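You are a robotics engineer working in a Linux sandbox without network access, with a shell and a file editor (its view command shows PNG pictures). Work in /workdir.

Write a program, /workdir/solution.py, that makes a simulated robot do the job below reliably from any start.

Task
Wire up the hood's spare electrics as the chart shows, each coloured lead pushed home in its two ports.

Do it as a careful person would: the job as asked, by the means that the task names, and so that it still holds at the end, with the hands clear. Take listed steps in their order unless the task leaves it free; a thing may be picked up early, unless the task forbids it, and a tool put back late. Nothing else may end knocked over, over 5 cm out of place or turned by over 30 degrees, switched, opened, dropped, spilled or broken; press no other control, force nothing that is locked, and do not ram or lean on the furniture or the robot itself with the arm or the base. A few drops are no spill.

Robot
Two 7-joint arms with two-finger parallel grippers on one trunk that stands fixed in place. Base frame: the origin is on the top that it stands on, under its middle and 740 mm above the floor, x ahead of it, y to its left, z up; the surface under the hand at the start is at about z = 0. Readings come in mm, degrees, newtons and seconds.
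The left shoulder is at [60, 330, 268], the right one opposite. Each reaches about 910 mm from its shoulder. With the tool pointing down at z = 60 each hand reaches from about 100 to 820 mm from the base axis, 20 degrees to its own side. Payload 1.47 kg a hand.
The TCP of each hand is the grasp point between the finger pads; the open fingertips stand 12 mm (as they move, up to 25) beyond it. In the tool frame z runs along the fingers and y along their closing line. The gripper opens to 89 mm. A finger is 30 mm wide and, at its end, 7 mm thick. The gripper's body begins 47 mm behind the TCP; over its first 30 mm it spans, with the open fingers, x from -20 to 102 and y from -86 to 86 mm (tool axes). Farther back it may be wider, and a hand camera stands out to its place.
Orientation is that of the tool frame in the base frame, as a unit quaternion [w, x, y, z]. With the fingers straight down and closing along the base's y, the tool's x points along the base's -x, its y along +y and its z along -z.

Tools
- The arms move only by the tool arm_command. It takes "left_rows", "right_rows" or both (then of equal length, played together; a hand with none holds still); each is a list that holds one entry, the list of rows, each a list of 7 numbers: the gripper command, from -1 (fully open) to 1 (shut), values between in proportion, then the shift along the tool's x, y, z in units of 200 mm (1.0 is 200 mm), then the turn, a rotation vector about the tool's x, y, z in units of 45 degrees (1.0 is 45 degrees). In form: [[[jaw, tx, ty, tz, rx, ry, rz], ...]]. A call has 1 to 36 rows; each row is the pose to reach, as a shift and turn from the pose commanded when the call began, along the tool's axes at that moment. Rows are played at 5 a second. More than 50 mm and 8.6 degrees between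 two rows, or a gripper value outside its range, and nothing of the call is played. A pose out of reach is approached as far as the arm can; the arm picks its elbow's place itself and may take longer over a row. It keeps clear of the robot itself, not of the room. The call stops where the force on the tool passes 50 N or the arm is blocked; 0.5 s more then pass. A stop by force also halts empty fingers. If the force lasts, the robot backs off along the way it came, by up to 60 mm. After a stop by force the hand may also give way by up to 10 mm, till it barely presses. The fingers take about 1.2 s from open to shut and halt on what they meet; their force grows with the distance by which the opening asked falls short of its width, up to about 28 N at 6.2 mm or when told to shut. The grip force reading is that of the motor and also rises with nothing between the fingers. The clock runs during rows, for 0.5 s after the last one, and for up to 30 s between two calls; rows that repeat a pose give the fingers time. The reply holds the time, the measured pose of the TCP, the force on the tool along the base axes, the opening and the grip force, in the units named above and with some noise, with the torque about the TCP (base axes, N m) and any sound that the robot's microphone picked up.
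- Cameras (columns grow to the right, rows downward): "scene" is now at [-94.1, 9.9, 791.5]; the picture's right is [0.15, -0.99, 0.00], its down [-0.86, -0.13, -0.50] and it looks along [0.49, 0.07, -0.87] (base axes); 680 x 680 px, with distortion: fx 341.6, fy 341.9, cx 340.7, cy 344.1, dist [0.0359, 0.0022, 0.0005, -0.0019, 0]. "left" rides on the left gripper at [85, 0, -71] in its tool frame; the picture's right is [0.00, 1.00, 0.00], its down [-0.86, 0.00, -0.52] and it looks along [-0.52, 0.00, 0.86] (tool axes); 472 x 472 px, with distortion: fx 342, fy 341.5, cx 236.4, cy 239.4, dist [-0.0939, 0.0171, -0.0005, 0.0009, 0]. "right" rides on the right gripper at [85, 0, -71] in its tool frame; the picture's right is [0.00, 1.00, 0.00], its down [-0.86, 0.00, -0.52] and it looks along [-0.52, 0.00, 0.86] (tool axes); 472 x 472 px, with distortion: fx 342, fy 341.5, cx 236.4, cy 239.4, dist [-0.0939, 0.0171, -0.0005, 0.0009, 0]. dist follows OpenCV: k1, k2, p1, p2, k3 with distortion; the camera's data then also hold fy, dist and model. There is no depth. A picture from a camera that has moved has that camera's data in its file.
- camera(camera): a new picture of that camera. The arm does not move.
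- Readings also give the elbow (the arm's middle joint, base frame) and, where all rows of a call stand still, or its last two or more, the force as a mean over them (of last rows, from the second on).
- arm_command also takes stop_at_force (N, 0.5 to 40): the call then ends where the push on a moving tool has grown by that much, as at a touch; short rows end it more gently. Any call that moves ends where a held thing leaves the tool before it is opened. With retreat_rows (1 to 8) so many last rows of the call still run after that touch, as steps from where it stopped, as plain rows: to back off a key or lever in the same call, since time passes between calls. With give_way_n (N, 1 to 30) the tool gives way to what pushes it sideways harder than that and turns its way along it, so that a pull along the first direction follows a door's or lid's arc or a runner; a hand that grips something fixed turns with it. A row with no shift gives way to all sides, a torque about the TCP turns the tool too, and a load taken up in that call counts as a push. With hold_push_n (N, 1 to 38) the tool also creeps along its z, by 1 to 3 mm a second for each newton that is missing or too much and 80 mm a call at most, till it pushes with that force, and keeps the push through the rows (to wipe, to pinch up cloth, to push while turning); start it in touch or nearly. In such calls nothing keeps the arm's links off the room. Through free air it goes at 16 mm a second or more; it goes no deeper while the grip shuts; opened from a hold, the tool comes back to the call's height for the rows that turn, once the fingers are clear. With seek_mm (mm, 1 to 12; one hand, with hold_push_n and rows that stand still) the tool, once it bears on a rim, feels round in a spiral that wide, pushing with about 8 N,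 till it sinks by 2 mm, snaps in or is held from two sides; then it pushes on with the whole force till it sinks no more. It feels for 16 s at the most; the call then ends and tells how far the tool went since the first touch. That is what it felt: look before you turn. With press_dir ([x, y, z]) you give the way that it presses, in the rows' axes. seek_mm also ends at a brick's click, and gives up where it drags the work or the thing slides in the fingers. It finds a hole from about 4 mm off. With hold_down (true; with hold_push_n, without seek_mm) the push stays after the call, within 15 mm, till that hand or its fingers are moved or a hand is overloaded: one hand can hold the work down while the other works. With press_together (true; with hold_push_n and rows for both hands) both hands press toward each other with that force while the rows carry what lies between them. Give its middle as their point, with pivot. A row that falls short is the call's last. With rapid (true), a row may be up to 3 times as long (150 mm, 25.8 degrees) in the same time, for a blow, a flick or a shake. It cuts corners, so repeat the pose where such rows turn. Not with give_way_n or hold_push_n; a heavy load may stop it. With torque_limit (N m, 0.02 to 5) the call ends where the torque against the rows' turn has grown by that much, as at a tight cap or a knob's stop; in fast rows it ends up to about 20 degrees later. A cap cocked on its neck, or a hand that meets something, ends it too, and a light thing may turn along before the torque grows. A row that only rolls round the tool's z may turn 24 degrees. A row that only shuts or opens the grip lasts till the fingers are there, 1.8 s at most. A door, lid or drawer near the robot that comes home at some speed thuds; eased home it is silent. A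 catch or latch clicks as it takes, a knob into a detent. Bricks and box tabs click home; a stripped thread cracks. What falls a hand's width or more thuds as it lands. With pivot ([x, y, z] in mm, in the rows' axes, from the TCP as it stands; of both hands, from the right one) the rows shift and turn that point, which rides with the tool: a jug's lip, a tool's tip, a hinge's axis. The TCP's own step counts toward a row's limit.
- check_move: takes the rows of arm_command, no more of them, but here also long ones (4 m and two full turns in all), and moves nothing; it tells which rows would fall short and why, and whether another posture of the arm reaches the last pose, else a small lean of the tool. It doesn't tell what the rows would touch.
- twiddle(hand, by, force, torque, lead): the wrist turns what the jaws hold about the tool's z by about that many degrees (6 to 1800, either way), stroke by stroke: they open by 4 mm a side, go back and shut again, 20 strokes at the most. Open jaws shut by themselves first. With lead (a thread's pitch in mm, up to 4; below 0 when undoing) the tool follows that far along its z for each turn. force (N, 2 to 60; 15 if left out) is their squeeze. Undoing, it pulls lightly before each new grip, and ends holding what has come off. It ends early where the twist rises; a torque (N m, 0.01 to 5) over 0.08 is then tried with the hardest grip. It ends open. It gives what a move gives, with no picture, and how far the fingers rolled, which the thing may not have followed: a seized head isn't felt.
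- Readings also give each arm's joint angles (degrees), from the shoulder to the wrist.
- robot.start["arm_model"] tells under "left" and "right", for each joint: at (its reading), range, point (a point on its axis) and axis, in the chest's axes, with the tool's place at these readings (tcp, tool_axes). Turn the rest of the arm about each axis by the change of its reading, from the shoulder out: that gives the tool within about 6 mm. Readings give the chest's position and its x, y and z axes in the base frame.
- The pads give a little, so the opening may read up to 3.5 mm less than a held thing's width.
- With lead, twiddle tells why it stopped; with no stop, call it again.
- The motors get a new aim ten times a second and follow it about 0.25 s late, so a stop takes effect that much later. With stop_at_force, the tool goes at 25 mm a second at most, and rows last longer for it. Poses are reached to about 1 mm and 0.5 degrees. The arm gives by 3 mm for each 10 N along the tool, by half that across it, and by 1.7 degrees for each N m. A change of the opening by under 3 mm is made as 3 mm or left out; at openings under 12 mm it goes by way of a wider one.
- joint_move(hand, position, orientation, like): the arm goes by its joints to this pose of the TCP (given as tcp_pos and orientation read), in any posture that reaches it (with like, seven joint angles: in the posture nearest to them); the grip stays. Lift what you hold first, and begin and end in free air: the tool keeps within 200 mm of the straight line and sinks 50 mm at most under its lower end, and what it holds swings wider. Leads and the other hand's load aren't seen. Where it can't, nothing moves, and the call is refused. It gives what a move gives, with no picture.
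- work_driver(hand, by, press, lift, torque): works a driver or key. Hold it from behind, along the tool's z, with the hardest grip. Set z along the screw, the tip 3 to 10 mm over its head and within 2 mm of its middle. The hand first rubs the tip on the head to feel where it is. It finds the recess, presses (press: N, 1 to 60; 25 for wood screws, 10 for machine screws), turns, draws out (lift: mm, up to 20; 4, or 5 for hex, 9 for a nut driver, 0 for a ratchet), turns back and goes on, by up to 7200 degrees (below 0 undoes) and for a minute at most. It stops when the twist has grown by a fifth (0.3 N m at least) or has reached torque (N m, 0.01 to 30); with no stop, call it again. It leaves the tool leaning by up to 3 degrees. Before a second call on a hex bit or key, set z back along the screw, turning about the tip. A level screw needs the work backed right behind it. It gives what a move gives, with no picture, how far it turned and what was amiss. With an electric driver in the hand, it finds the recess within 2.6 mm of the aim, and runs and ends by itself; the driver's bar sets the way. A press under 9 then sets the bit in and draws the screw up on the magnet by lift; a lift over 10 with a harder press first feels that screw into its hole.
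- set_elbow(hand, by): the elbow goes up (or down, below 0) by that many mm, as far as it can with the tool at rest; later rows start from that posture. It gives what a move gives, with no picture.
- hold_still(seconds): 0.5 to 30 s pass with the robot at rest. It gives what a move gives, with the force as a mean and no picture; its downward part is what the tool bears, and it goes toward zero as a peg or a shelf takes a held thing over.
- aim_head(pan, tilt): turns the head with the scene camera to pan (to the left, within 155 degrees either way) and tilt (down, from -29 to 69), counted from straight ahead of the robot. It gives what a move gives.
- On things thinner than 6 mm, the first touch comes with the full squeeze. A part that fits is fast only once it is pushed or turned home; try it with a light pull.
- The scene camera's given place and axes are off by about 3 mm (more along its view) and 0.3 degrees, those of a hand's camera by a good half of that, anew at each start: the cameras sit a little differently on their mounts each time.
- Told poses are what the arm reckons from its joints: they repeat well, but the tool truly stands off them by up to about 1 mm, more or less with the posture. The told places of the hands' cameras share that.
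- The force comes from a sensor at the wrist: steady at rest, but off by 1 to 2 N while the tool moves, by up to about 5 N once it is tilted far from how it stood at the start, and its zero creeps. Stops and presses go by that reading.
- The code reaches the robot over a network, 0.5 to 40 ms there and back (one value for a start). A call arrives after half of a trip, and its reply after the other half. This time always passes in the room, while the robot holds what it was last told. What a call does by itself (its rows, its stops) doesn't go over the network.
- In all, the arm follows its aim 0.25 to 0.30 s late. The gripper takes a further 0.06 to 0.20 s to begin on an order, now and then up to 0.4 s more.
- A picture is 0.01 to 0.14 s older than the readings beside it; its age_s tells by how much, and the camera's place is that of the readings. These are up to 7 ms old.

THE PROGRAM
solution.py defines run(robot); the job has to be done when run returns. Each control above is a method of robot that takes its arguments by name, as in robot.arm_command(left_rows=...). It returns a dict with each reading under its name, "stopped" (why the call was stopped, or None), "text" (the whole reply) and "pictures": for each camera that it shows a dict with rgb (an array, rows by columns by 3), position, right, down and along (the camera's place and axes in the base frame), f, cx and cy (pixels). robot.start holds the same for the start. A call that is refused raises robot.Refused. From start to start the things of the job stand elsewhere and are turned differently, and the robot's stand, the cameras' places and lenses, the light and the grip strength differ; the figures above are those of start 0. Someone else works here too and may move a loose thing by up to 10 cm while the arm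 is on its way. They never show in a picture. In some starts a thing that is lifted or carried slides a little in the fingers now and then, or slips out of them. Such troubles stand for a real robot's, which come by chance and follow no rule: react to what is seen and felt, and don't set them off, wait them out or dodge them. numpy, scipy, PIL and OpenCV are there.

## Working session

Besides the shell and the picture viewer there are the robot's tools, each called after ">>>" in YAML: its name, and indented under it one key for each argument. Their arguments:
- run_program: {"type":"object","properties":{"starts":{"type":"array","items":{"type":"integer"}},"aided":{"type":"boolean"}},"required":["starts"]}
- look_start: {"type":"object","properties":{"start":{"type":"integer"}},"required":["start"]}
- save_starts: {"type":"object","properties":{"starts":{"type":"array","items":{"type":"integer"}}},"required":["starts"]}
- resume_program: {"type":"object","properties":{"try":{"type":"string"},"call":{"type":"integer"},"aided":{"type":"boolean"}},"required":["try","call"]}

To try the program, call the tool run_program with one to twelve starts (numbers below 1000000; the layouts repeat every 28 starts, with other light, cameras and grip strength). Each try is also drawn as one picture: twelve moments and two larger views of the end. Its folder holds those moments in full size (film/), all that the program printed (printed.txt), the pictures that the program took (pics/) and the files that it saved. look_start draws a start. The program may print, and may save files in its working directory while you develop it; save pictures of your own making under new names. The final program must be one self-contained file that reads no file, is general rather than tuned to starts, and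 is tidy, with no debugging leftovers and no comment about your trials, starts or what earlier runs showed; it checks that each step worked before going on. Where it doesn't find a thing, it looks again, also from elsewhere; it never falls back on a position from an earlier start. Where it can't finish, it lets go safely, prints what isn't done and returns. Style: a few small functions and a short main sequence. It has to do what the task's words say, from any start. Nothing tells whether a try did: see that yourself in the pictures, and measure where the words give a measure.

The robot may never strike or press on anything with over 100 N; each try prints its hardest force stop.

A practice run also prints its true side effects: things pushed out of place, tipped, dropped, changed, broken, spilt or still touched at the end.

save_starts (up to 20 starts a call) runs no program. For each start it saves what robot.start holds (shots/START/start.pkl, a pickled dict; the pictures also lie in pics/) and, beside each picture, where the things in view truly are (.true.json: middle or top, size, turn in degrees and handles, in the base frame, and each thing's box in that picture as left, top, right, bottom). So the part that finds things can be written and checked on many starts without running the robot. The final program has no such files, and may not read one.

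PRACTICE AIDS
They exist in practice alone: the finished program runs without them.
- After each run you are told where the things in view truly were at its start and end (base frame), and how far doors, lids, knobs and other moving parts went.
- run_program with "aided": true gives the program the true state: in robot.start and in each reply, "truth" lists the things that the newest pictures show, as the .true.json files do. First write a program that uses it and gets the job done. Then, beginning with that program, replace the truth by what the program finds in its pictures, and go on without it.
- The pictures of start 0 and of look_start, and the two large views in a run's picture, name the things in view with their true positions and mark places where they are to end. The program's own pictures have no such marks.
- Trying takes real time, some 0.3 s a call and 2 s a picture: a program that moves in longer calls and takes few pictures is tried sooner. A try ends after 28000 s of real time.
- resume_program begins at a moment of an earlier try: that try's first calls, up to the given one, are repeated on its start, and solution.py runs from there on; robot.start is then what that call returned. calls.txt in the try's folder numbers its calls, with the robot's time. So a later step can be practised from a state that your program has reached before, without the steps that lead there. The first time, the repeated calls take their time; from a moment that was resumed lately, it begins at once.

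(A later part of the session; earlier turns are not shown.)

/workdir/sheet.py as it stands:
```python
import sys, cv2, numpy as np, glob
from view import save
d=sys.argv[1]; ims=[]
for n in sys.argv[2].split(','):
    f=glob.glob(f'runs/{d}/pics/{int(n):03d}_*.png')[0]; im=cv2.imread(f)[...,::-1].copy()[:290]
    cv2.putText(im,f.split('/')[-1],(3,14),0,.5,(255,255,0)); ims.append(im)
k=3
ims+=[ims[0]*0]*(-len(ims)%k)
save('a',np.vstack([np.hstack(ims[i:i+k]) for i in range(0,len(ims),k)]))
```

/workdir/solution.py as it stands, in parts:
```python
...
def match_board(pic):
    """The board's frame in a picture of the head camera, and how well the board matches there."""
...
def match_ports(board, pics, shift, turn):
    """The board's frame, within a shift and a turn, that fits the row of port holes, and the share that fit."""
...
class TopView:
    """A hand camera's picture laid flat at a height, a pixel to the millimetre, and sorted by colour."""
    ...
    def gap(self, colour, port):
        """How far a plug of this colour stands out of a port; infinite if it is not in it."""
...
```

View /workdir/v/ver039_0.png

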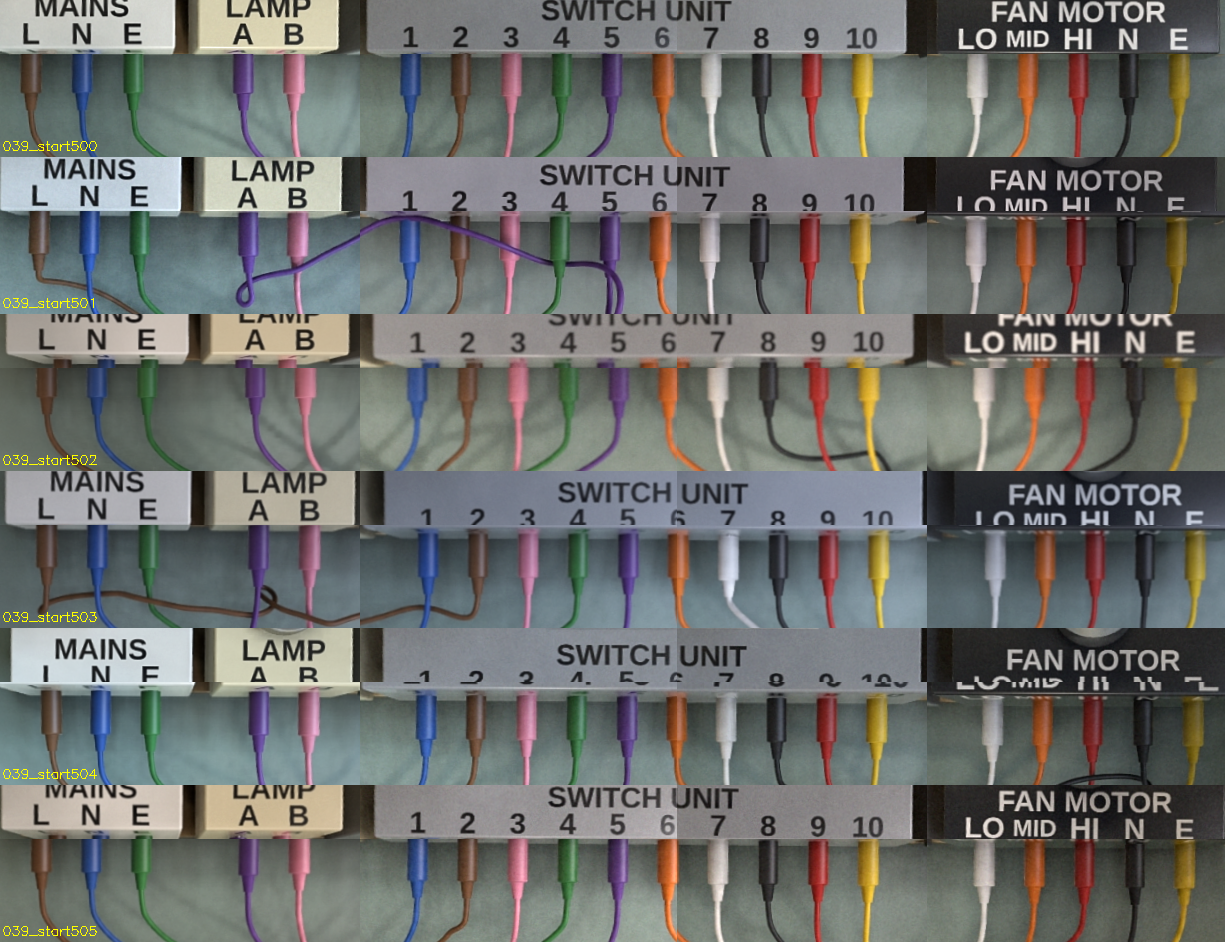

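View /workdir/v/ver039_1.png

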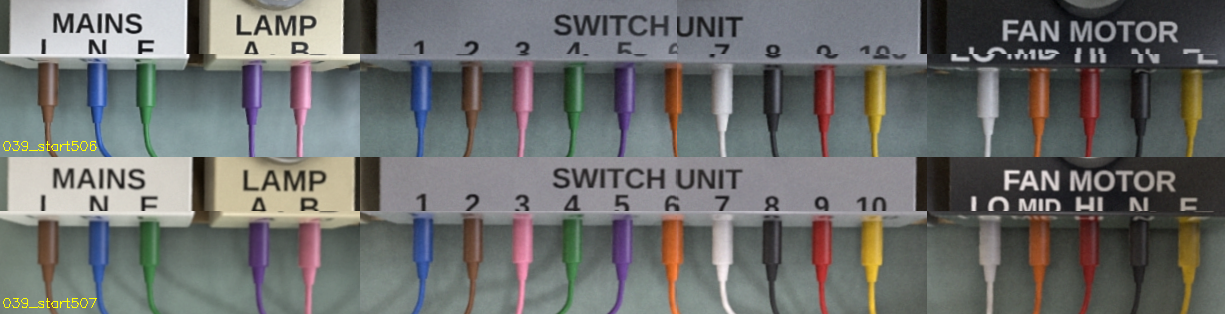

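View /workdir/v/ver0.png

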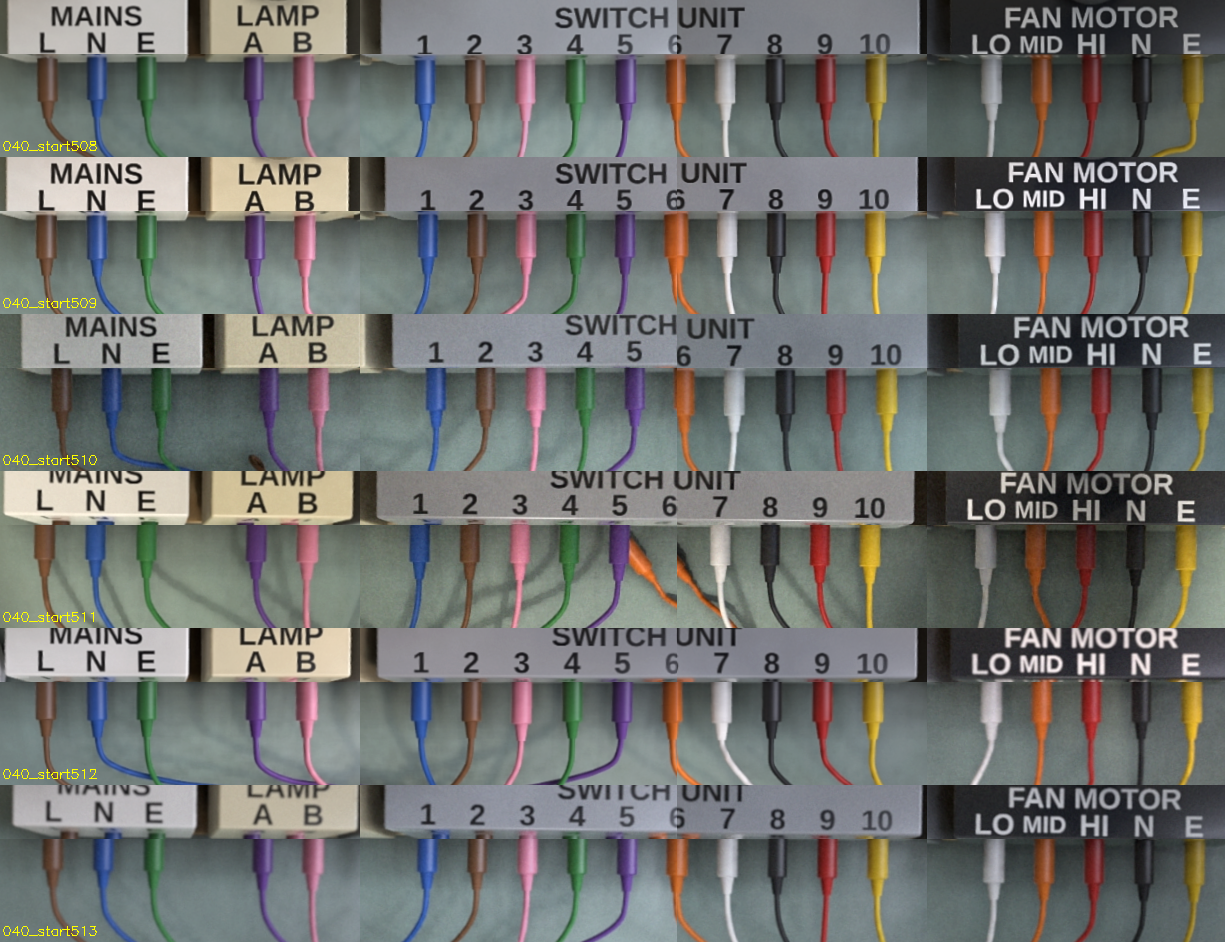

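View /workdir/v/ver1.png

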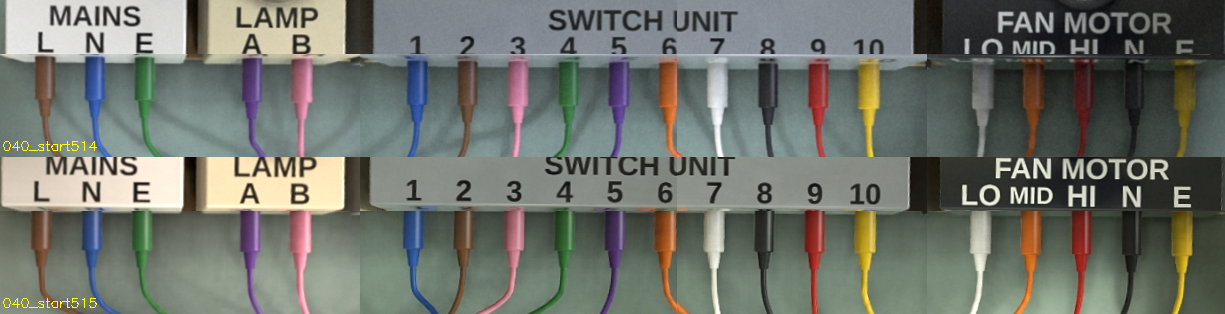

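```bash
cd /workdir && ls runs/040_start511/pics/*.png | sed 's/.*\///' | sort -n | tr '\n' ' ' | cut -c1-6000; echo; grep -c camera runs/040_start511/calls.txt; ls runs/040_start511
```

```text
000_left.png 000_right.png 000_scene.png 006_right.png 012_left.png 020_left.png 027_right.png 036_right.png 045_right.png 051_left.png 056_left.png 080_left.png 103_left.png 126_left.png 154_left.png 178_left.png 204_right.png 208_right.png 216_left.png 239_left.png 243_left.png 264_left.png 270_left.png 274_left.png 296_left.png 300_left.png 305_right.png 354_left.png 358_left.png 363_right.png 367_right.png 372_left.png 378_left.png 385_left.png 389_left.png 393_left.png 399_left.png 404_right.png 412_left.png 419_right.png 424_left.png 446_left.png 451_left.png 455_left.png 477_left.png 481_left.png 485_left.png 507_left.png 511_left.png 515_left.png 535_left.png 555_left.png 581_right.png 585_right.png 589_right.png 609_right.png 629_right.png 649_right.png 668_right.png 691_right.png 715_right.png 719_right.png 723_right.png 745_right.png 749_right.png 753_right.png 798_right.png 802_right.png 806_right.png 810_right.png 814_right.png 820_right.png 827_right.png 833_right.png 839_right.png 845_right.png 849_right.png 873_right.png 878_right.png 884_right.png 890_right.png 896_right.png 902_right.png 908_right.png 912_right.png 937_right.png 941_right.png 947_right.png 953_right.png 959_right.png 965_right.png 971_right.png 975_right.png 1000_right.png 1004_right.png 1010_right.png 1016_right.png 1022_right.png 1028_right.png 1034_right.png 1038_right.png 1063_right.png 1067_right.png 1073_right.png 1079_right.png 1085_right.png 1091_right.png 1097_right.png 1101_right.png 1126_right.png 1145_right.png 1149_right.png 1168_right.png 1190_right.png 1212_right.png 1218_right.png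 1222_right.png 1227_left.png 1466_right.png 1470_right.png 1476_right.png 1480_right.png 1486_right.png 1490_right.png 1494_right.png 1500_right.png 1506_right.png 1512_right.png 1518_right.png 1524_right.png 1528_right.png 1553_right.png 1557_right.png 1563_right.png 1569_right.png 1575_right.png 1581_right.png 1587_right.png 1591_right.png 1615_right.png 1619_right.png 1625_right.png 1632_right.png 1638_right.png 1644_right.png 1650_right.png 1654_right.png 1678_right.png 1682_right.png 1688_right.png 1694_right.png 1700_right.png 1706_right.png 1712_right.png 1716_right.png 1741_right.png 1745_right.png 1751_right.png 1757_right.png 1763_right.png 1769_right.png 1775_right.png 1779_right.png 1803_right.png 1807_right.png 1813_right.png 1817_right.png 1821_right.png 1827_right.png 1831_right.png 1835_right.png 1842_right.png 1848_right.png 1852_right.png 1876_right.png 1880_right.png 1886_right.png 1892_right.png 1898_right.png 1904_right.png 1910_right.png 1914_right.png 1938_right.png 1942_right.png 1949_right.png 1955_right.png 1961_right.png 1967_right.png 1973_right.png 1977_right.png 2001_right.png 2007_right.png 2011_right.png 2016_left.png 2256_right.png 2260_right.png 2264_right.png 2268_right.png 2274_right.png 2280_right.png 2286_right.png 2292_right.png 2298_right.png 2302_right.png 2326_right.png 2330_right.png 2336_right.png 2343_right.png 2349_right.png 2355_right.png 2361_right.png 2365_right.png 2389_right.png 2393_right.png 2399_right.png 2405_right.png 2411_right.png 2417_right.png 2423_right.png 2427_right.png 2451_right.png 2455_right.png 2461_right.png 2467_right.png 2474_right.png 2480_right.png 2486_right.png 2490_right.png 2514_right.png 2518_right.png 2524_right.png 2530_right.png 2536_right.png 2542_right.png 2548_right.png 2552_right.png 2576_right.png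 2580_right.png 2586_right.png 2592_right.png 2598_right.png 2604_right.png 2611_right.png 2615_right.png 2639_right.png 2643_right.png 2649_right.png 2655_right.png 2661_right.png 2667_right.png 2673_right.png 2677_right.png 2701_right.png 2705_right.png 2711_right.png 2717_right.png 2723_right.png 2729_right.png 2735_right.png 2739_right.png 2764_right.png 2770_right.png 2774_right.png 2779_left.png 

261
calls.txt
film
film.png
pics
printed.txt
solution.py
```

```bash
cd /workdir && python sheet.py 040_start511 589,745,753,798,802,810,849,873,878,2701,2739,2770 && sed -n '745,800p;849,875p' runs/040_start511/calls.txt | awk '{printf "%s:%s:%s ", $1,$2,$4}'
```

```text
745:1546.8:camera 746:1548.9:joint_move 747:1548.9:check_move 748:1549.7:arm_command 749:1549.7:camera 750:1553.2:joint_move 751:1553.2:check_move 752:1553.9:arm_command 753:1553.9:camera 754:1558.0:joint_move 755:1563.9:joint_move 756:1566.2:joint_move 757:1566.2:check_move 758:1567.8:arm_command 759:1567.8:camera 760:1571.3:joint_move 761:1578.4:joint_move 762:1580.6:joint_move 763:1580.6:check_move 764:1582.2:arm_command 765:1582.2:camera 766:1584.4:joint_move 767:1590.6:joint_move 768:1592.1:joint_move 769:1592.1:check_move 770:1592.9:arm_command 771:1592.9:camera 772:1594.8:joint_move 773:1601.0:joint_move 774:1602.8:joint_move 775:1602.8:check_move 776:1603.6:arm_command 777:1603.6:camera 778:1606.0:joint_move 779:1612.2:joint_move 780:1615.1:joint_move 781:1615.1:check_move 782:1616.7:arm_command 783:1616.7:camera 784:1619.6:joint_move 785:1619.7:check_move 786:1621.2:arm_command 787:1621.2:camera 788:1622.9:joint_move 789:1622.9:check_move 790:1623.9:arm_command 791:1626.7:arm_command 792:1627.8:arm_command 793:1628.6:arm_command 794:1629.8:arm_command 795:1630.5:arm_command 796:1631.7:arm_command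 797:1632.8:arm_command 798:1633.8:arm_command 799:1637.9:arm_command 800:1639.3:arm_command 849:1719.6:camera 850:1721.4:joint_move 851:1721.4:check_move 852:1722.4:arm_command 853:1725.1:arm_command 854:1726.3:arm_command 855:1727.1:arm_command 856:1728.2:arm_command 857:1729.2:arm_command 858:1730.4:arm_command 859:1731.3:arm_command 860:1732.3:arm_command 861:1736.5:arm_command 862:1737.6:arm_command 863:1738.4:arm_command 864:1739.8:arm_command 865:1740.5:arm_command 866:1741.7:arm_command 867:1742.7:arm_command 868:1744.2:joint_move 869:1748.7:joint_move 870:1750.0:joint_move 871:1750.0:check_move 872:1750.8:arm_command 873:1750.8:camera 874:1754.7:joint_move 875:1754.7:check_move 
```

View /workdir/v/a.png

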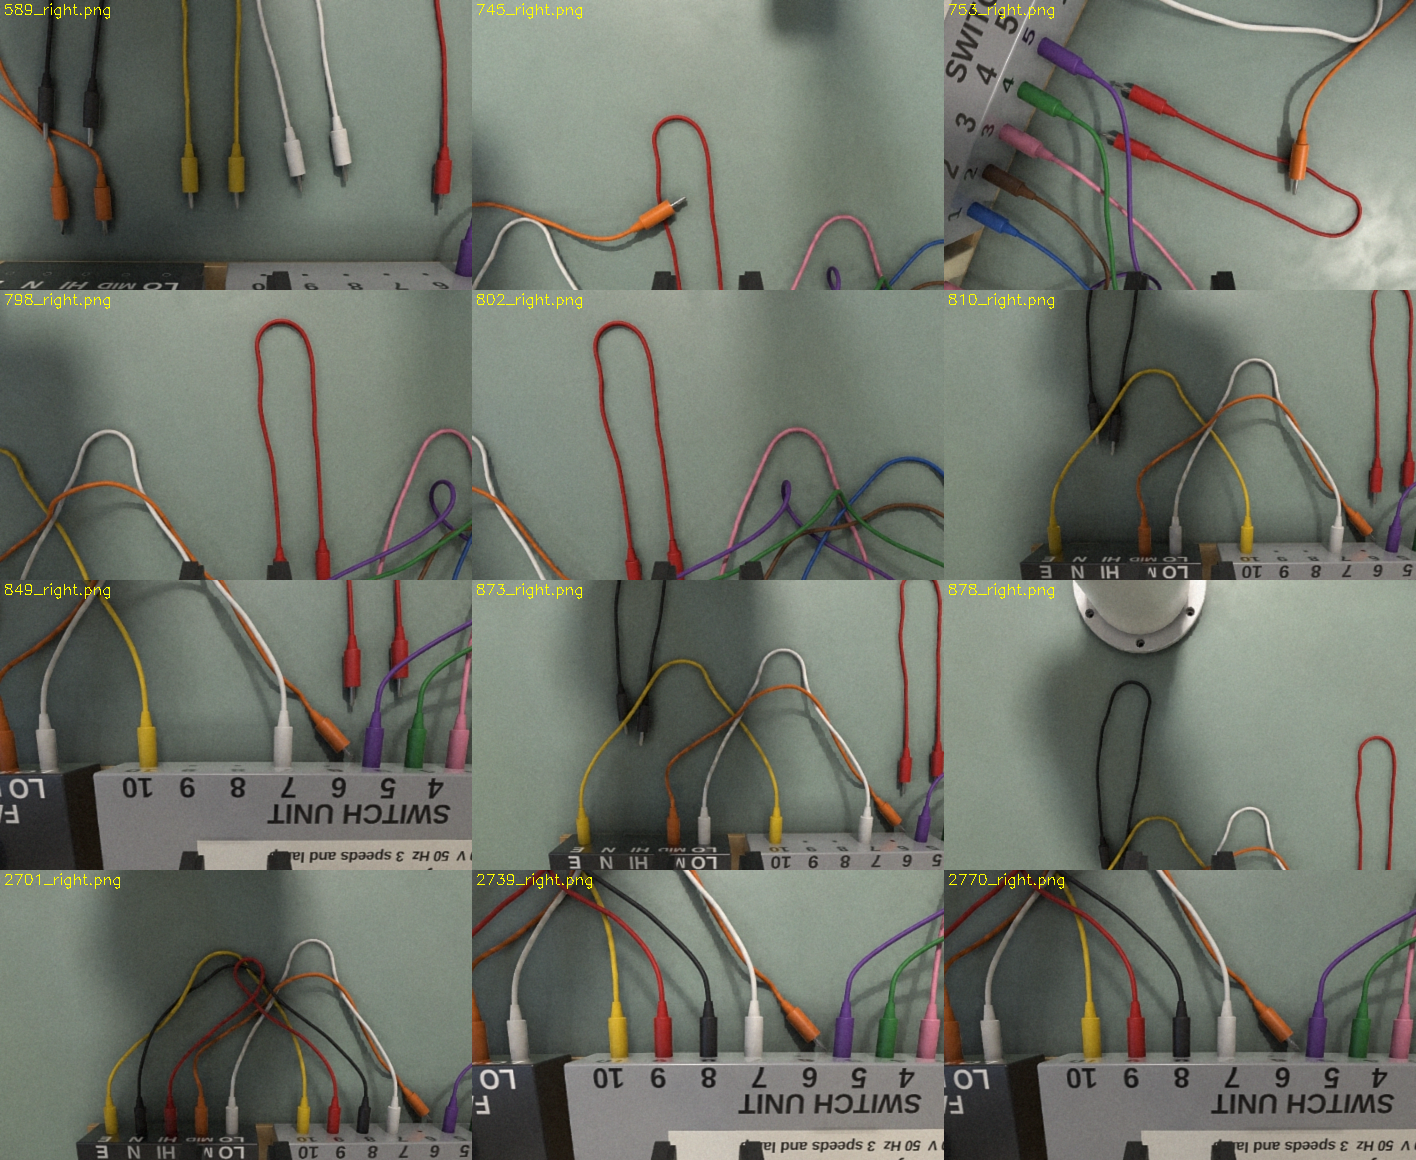

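```bash
cd /workdir && sed -n '655,742p' runs/040_start511/calls.txt | awk '{printf "%s:%s:%s ", $1,$2,$4}'; echo; cat ver.py; cat runs/040_start511/printed.txt
```

```text
655:1362.9:arm_command 656:1363.0:camera 657:1366.0:joint_move 658:1366.0:check_move 659:1366.8:arm_command 660:1366.8:camera 661:1368.8:joint_move 662:1368.8:check_move 663:1369.6:arm_command 664:1369.6:camera 665:1372.5:joint_move 666:1372.5:check_move 667:1373.5:arm_command 668:1376.2:arm_command 669:1377.6:arm_command 670:1381.2:arm_command 671:1396.1:arm_command 672:1406.3:arm_command 673:1420.9:arm_command 674:1427.5:arm_command 675:1429.7:arm_command 676:1431.8:arm_command 677:1432.6:arm_command 678:1433.6:arm_command 679:1434.5:arm_command 680:1435.7:arm_command 681:1436.7:arm_command 682:1438.6:joint_move 683:1438.6:check_move 684:1439.4:arm_command 685:1439.4:camera 686:1442.6:joint_move 687:1442.7:check_move 688:1443.4:arm_command 689:1443.4:camera 690:1445.5:joint_move 691:1445.5:check_move 692:1446.3:arm_command 693:1446.3:camera 694:1448.2:joint_move 695:1448.2:check_move 696:1449.2:arm_command 697:1452.8:arm_command 698:1453.9:arm_command 699:1455.8:arm_command 700:1459.4:arm_command 701:1467.4:arm_command 702:1470.2:arm_command 703:1472.8:arm_command 704:1473.6:arm_command 705:1490.7:arm_command 706:1492.3:arm_command 707:1493.1:arm_command 708:1509.8:arm_command 709:1510.6:arm_command 710:1512.2:arm_command 711:1513.3:arm_command 712:1514.3:arm_command 713:1515.3:arm_command 714:1516.2:arm_command 715:1519.0:arm_command 716:1520.2:arm_command 717:1521.0:arm_command 718:1522.3:arm_command 719:1523.1:arm_command 720:1524.2:arm_command 721:1525.2:arm_command 722:1526.2:arm_command 723:1530.3:arm_command 724:1531.5:arm_command 725:1532.3:arm_command 726:1533.4:arm_command 727:1534.2:arm_command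 728:1535.4:arm_command 729:1536.5:arm_command 730:1537.2:arm_command 731:1538.0:arm_command 732:1538.8:arm_command 733:1539.5:arm_command 734:1540.5:joint_move 735:1540.5:check_move 736:1541.3:arm_command 737:1541.3:camera 738:1543.0:joint_move 739:1543.0:check_move 740:1543.8:arm_command 741:1543.8:camera 742:1546.0:joint_move 
"""ver.py RUNPREFIX: the row of ports, laid flat, from each run's last check pictures."""
import sys, glob, json, os, numpy as np, cv2
from PIL import Image
import core
def load(f):
    p = json.load(open(f[:-4] + '.json')); p = {k: (np.array(v) if isinstance(v, list) else v) for k, v in p.items()}
    p['rgb'] = np.array(Image.open(f).convert('RGB')); return p
out = []
for d in sorted(sum((glob.glob('runs/%s*' % a) for a in sys.argv[1:]), [])):
    fs = sorted(glob.glob(d + '/pics/*.png'), key=lambda f: int(os.path.basename(f).split('_')[0]))
    sc = [f for f in fs if 'scene' in f]
    n = int(d.split('start')[1]) % 28
    if sc: B, _ = core.match_board(load(sc[0]))
    else:
        import pickle; B, _ = core.match_board(pickle.load(open('shots/%d/start.pkl' % n, 'rb'))['pictures']['scene'])
    pics = [load(f) for f in fs if 'scene' not in f][-4:]
    a, v = np.mgrid[32:-62:-.6, 385:-350:-.6]
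    img = np.zeros(a.shape + (3,), np.uint8)
    groups = np.split(core.PORTS[::-1], 4)
    for g, p in zip(groups, pics):
        s = core.sample(p, p['rgb'], B.at(a, v, np.where(a > 0, 72, 42)), 0)
        m = (v > g.min() - 36) & (v < g.max() + 16 + 20 * (g.max() in (-205, 135, 360)))
        img[m] = s[m]
    img = np.clip(img * (150 / max(np.percentile(img, 85), 1)), 0, 255).astype(np.uint8)
    cv2.putText(img, d[5:], (2, 150), 0, .45, (255, 255, 0))
    out.append(img)
for k in range(0, len(out), 6):
    Image.fromarray(np.vstack(out[k:k + 6])).save('v/ver%d.png' % (k // 6))
Not wired: orange
```

```bash
cd /workdir && timeout 120 python - <<'E'
import json, numpy as np, core
from PIL import Image
def load(f):
    p = json.load(open(f[:-4] + '.json')); p = {k: (np.array(v) if isinstance(v, list) else v) for k, v in p.items()}
    p['rgb'] = np.array(Image.open(f).convert('RGB')); return p
d='runs/040_start511/pics/'
B,_=core.match_board(load(d+'000_scene.png'))
B,s=core.match_ports(B,[load(d+'036_right.png'),load(d+'045_right.png')],26,3)
print(s)
for n in (849,912,2739):
    v=core.TopView(load(d+'%03d_right.png'%n),B,core.PORT_Z)
    print(n, v.gap('orange',-15.), v.gap('white',-45.))
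E
cmp solution.py runs/040_start515/solution.py && echo "solution.py is the tried file"; grep -n "open(\|pickle\|import " solution.py
```

```text
0.9565217391304348
849 3.5 -1.25
912 2.25 -1.75
2739 3.0 -1.0
solution.py is the tried file
2:from collections import namedtuple
3:from itertools import combinations, islice, permutations, product
5:import cv2
6:import numpy as np
7:from numpy.linalg import norm
8:from scipy import optimize
9:from scipy.spatial.transform import Rotation
```

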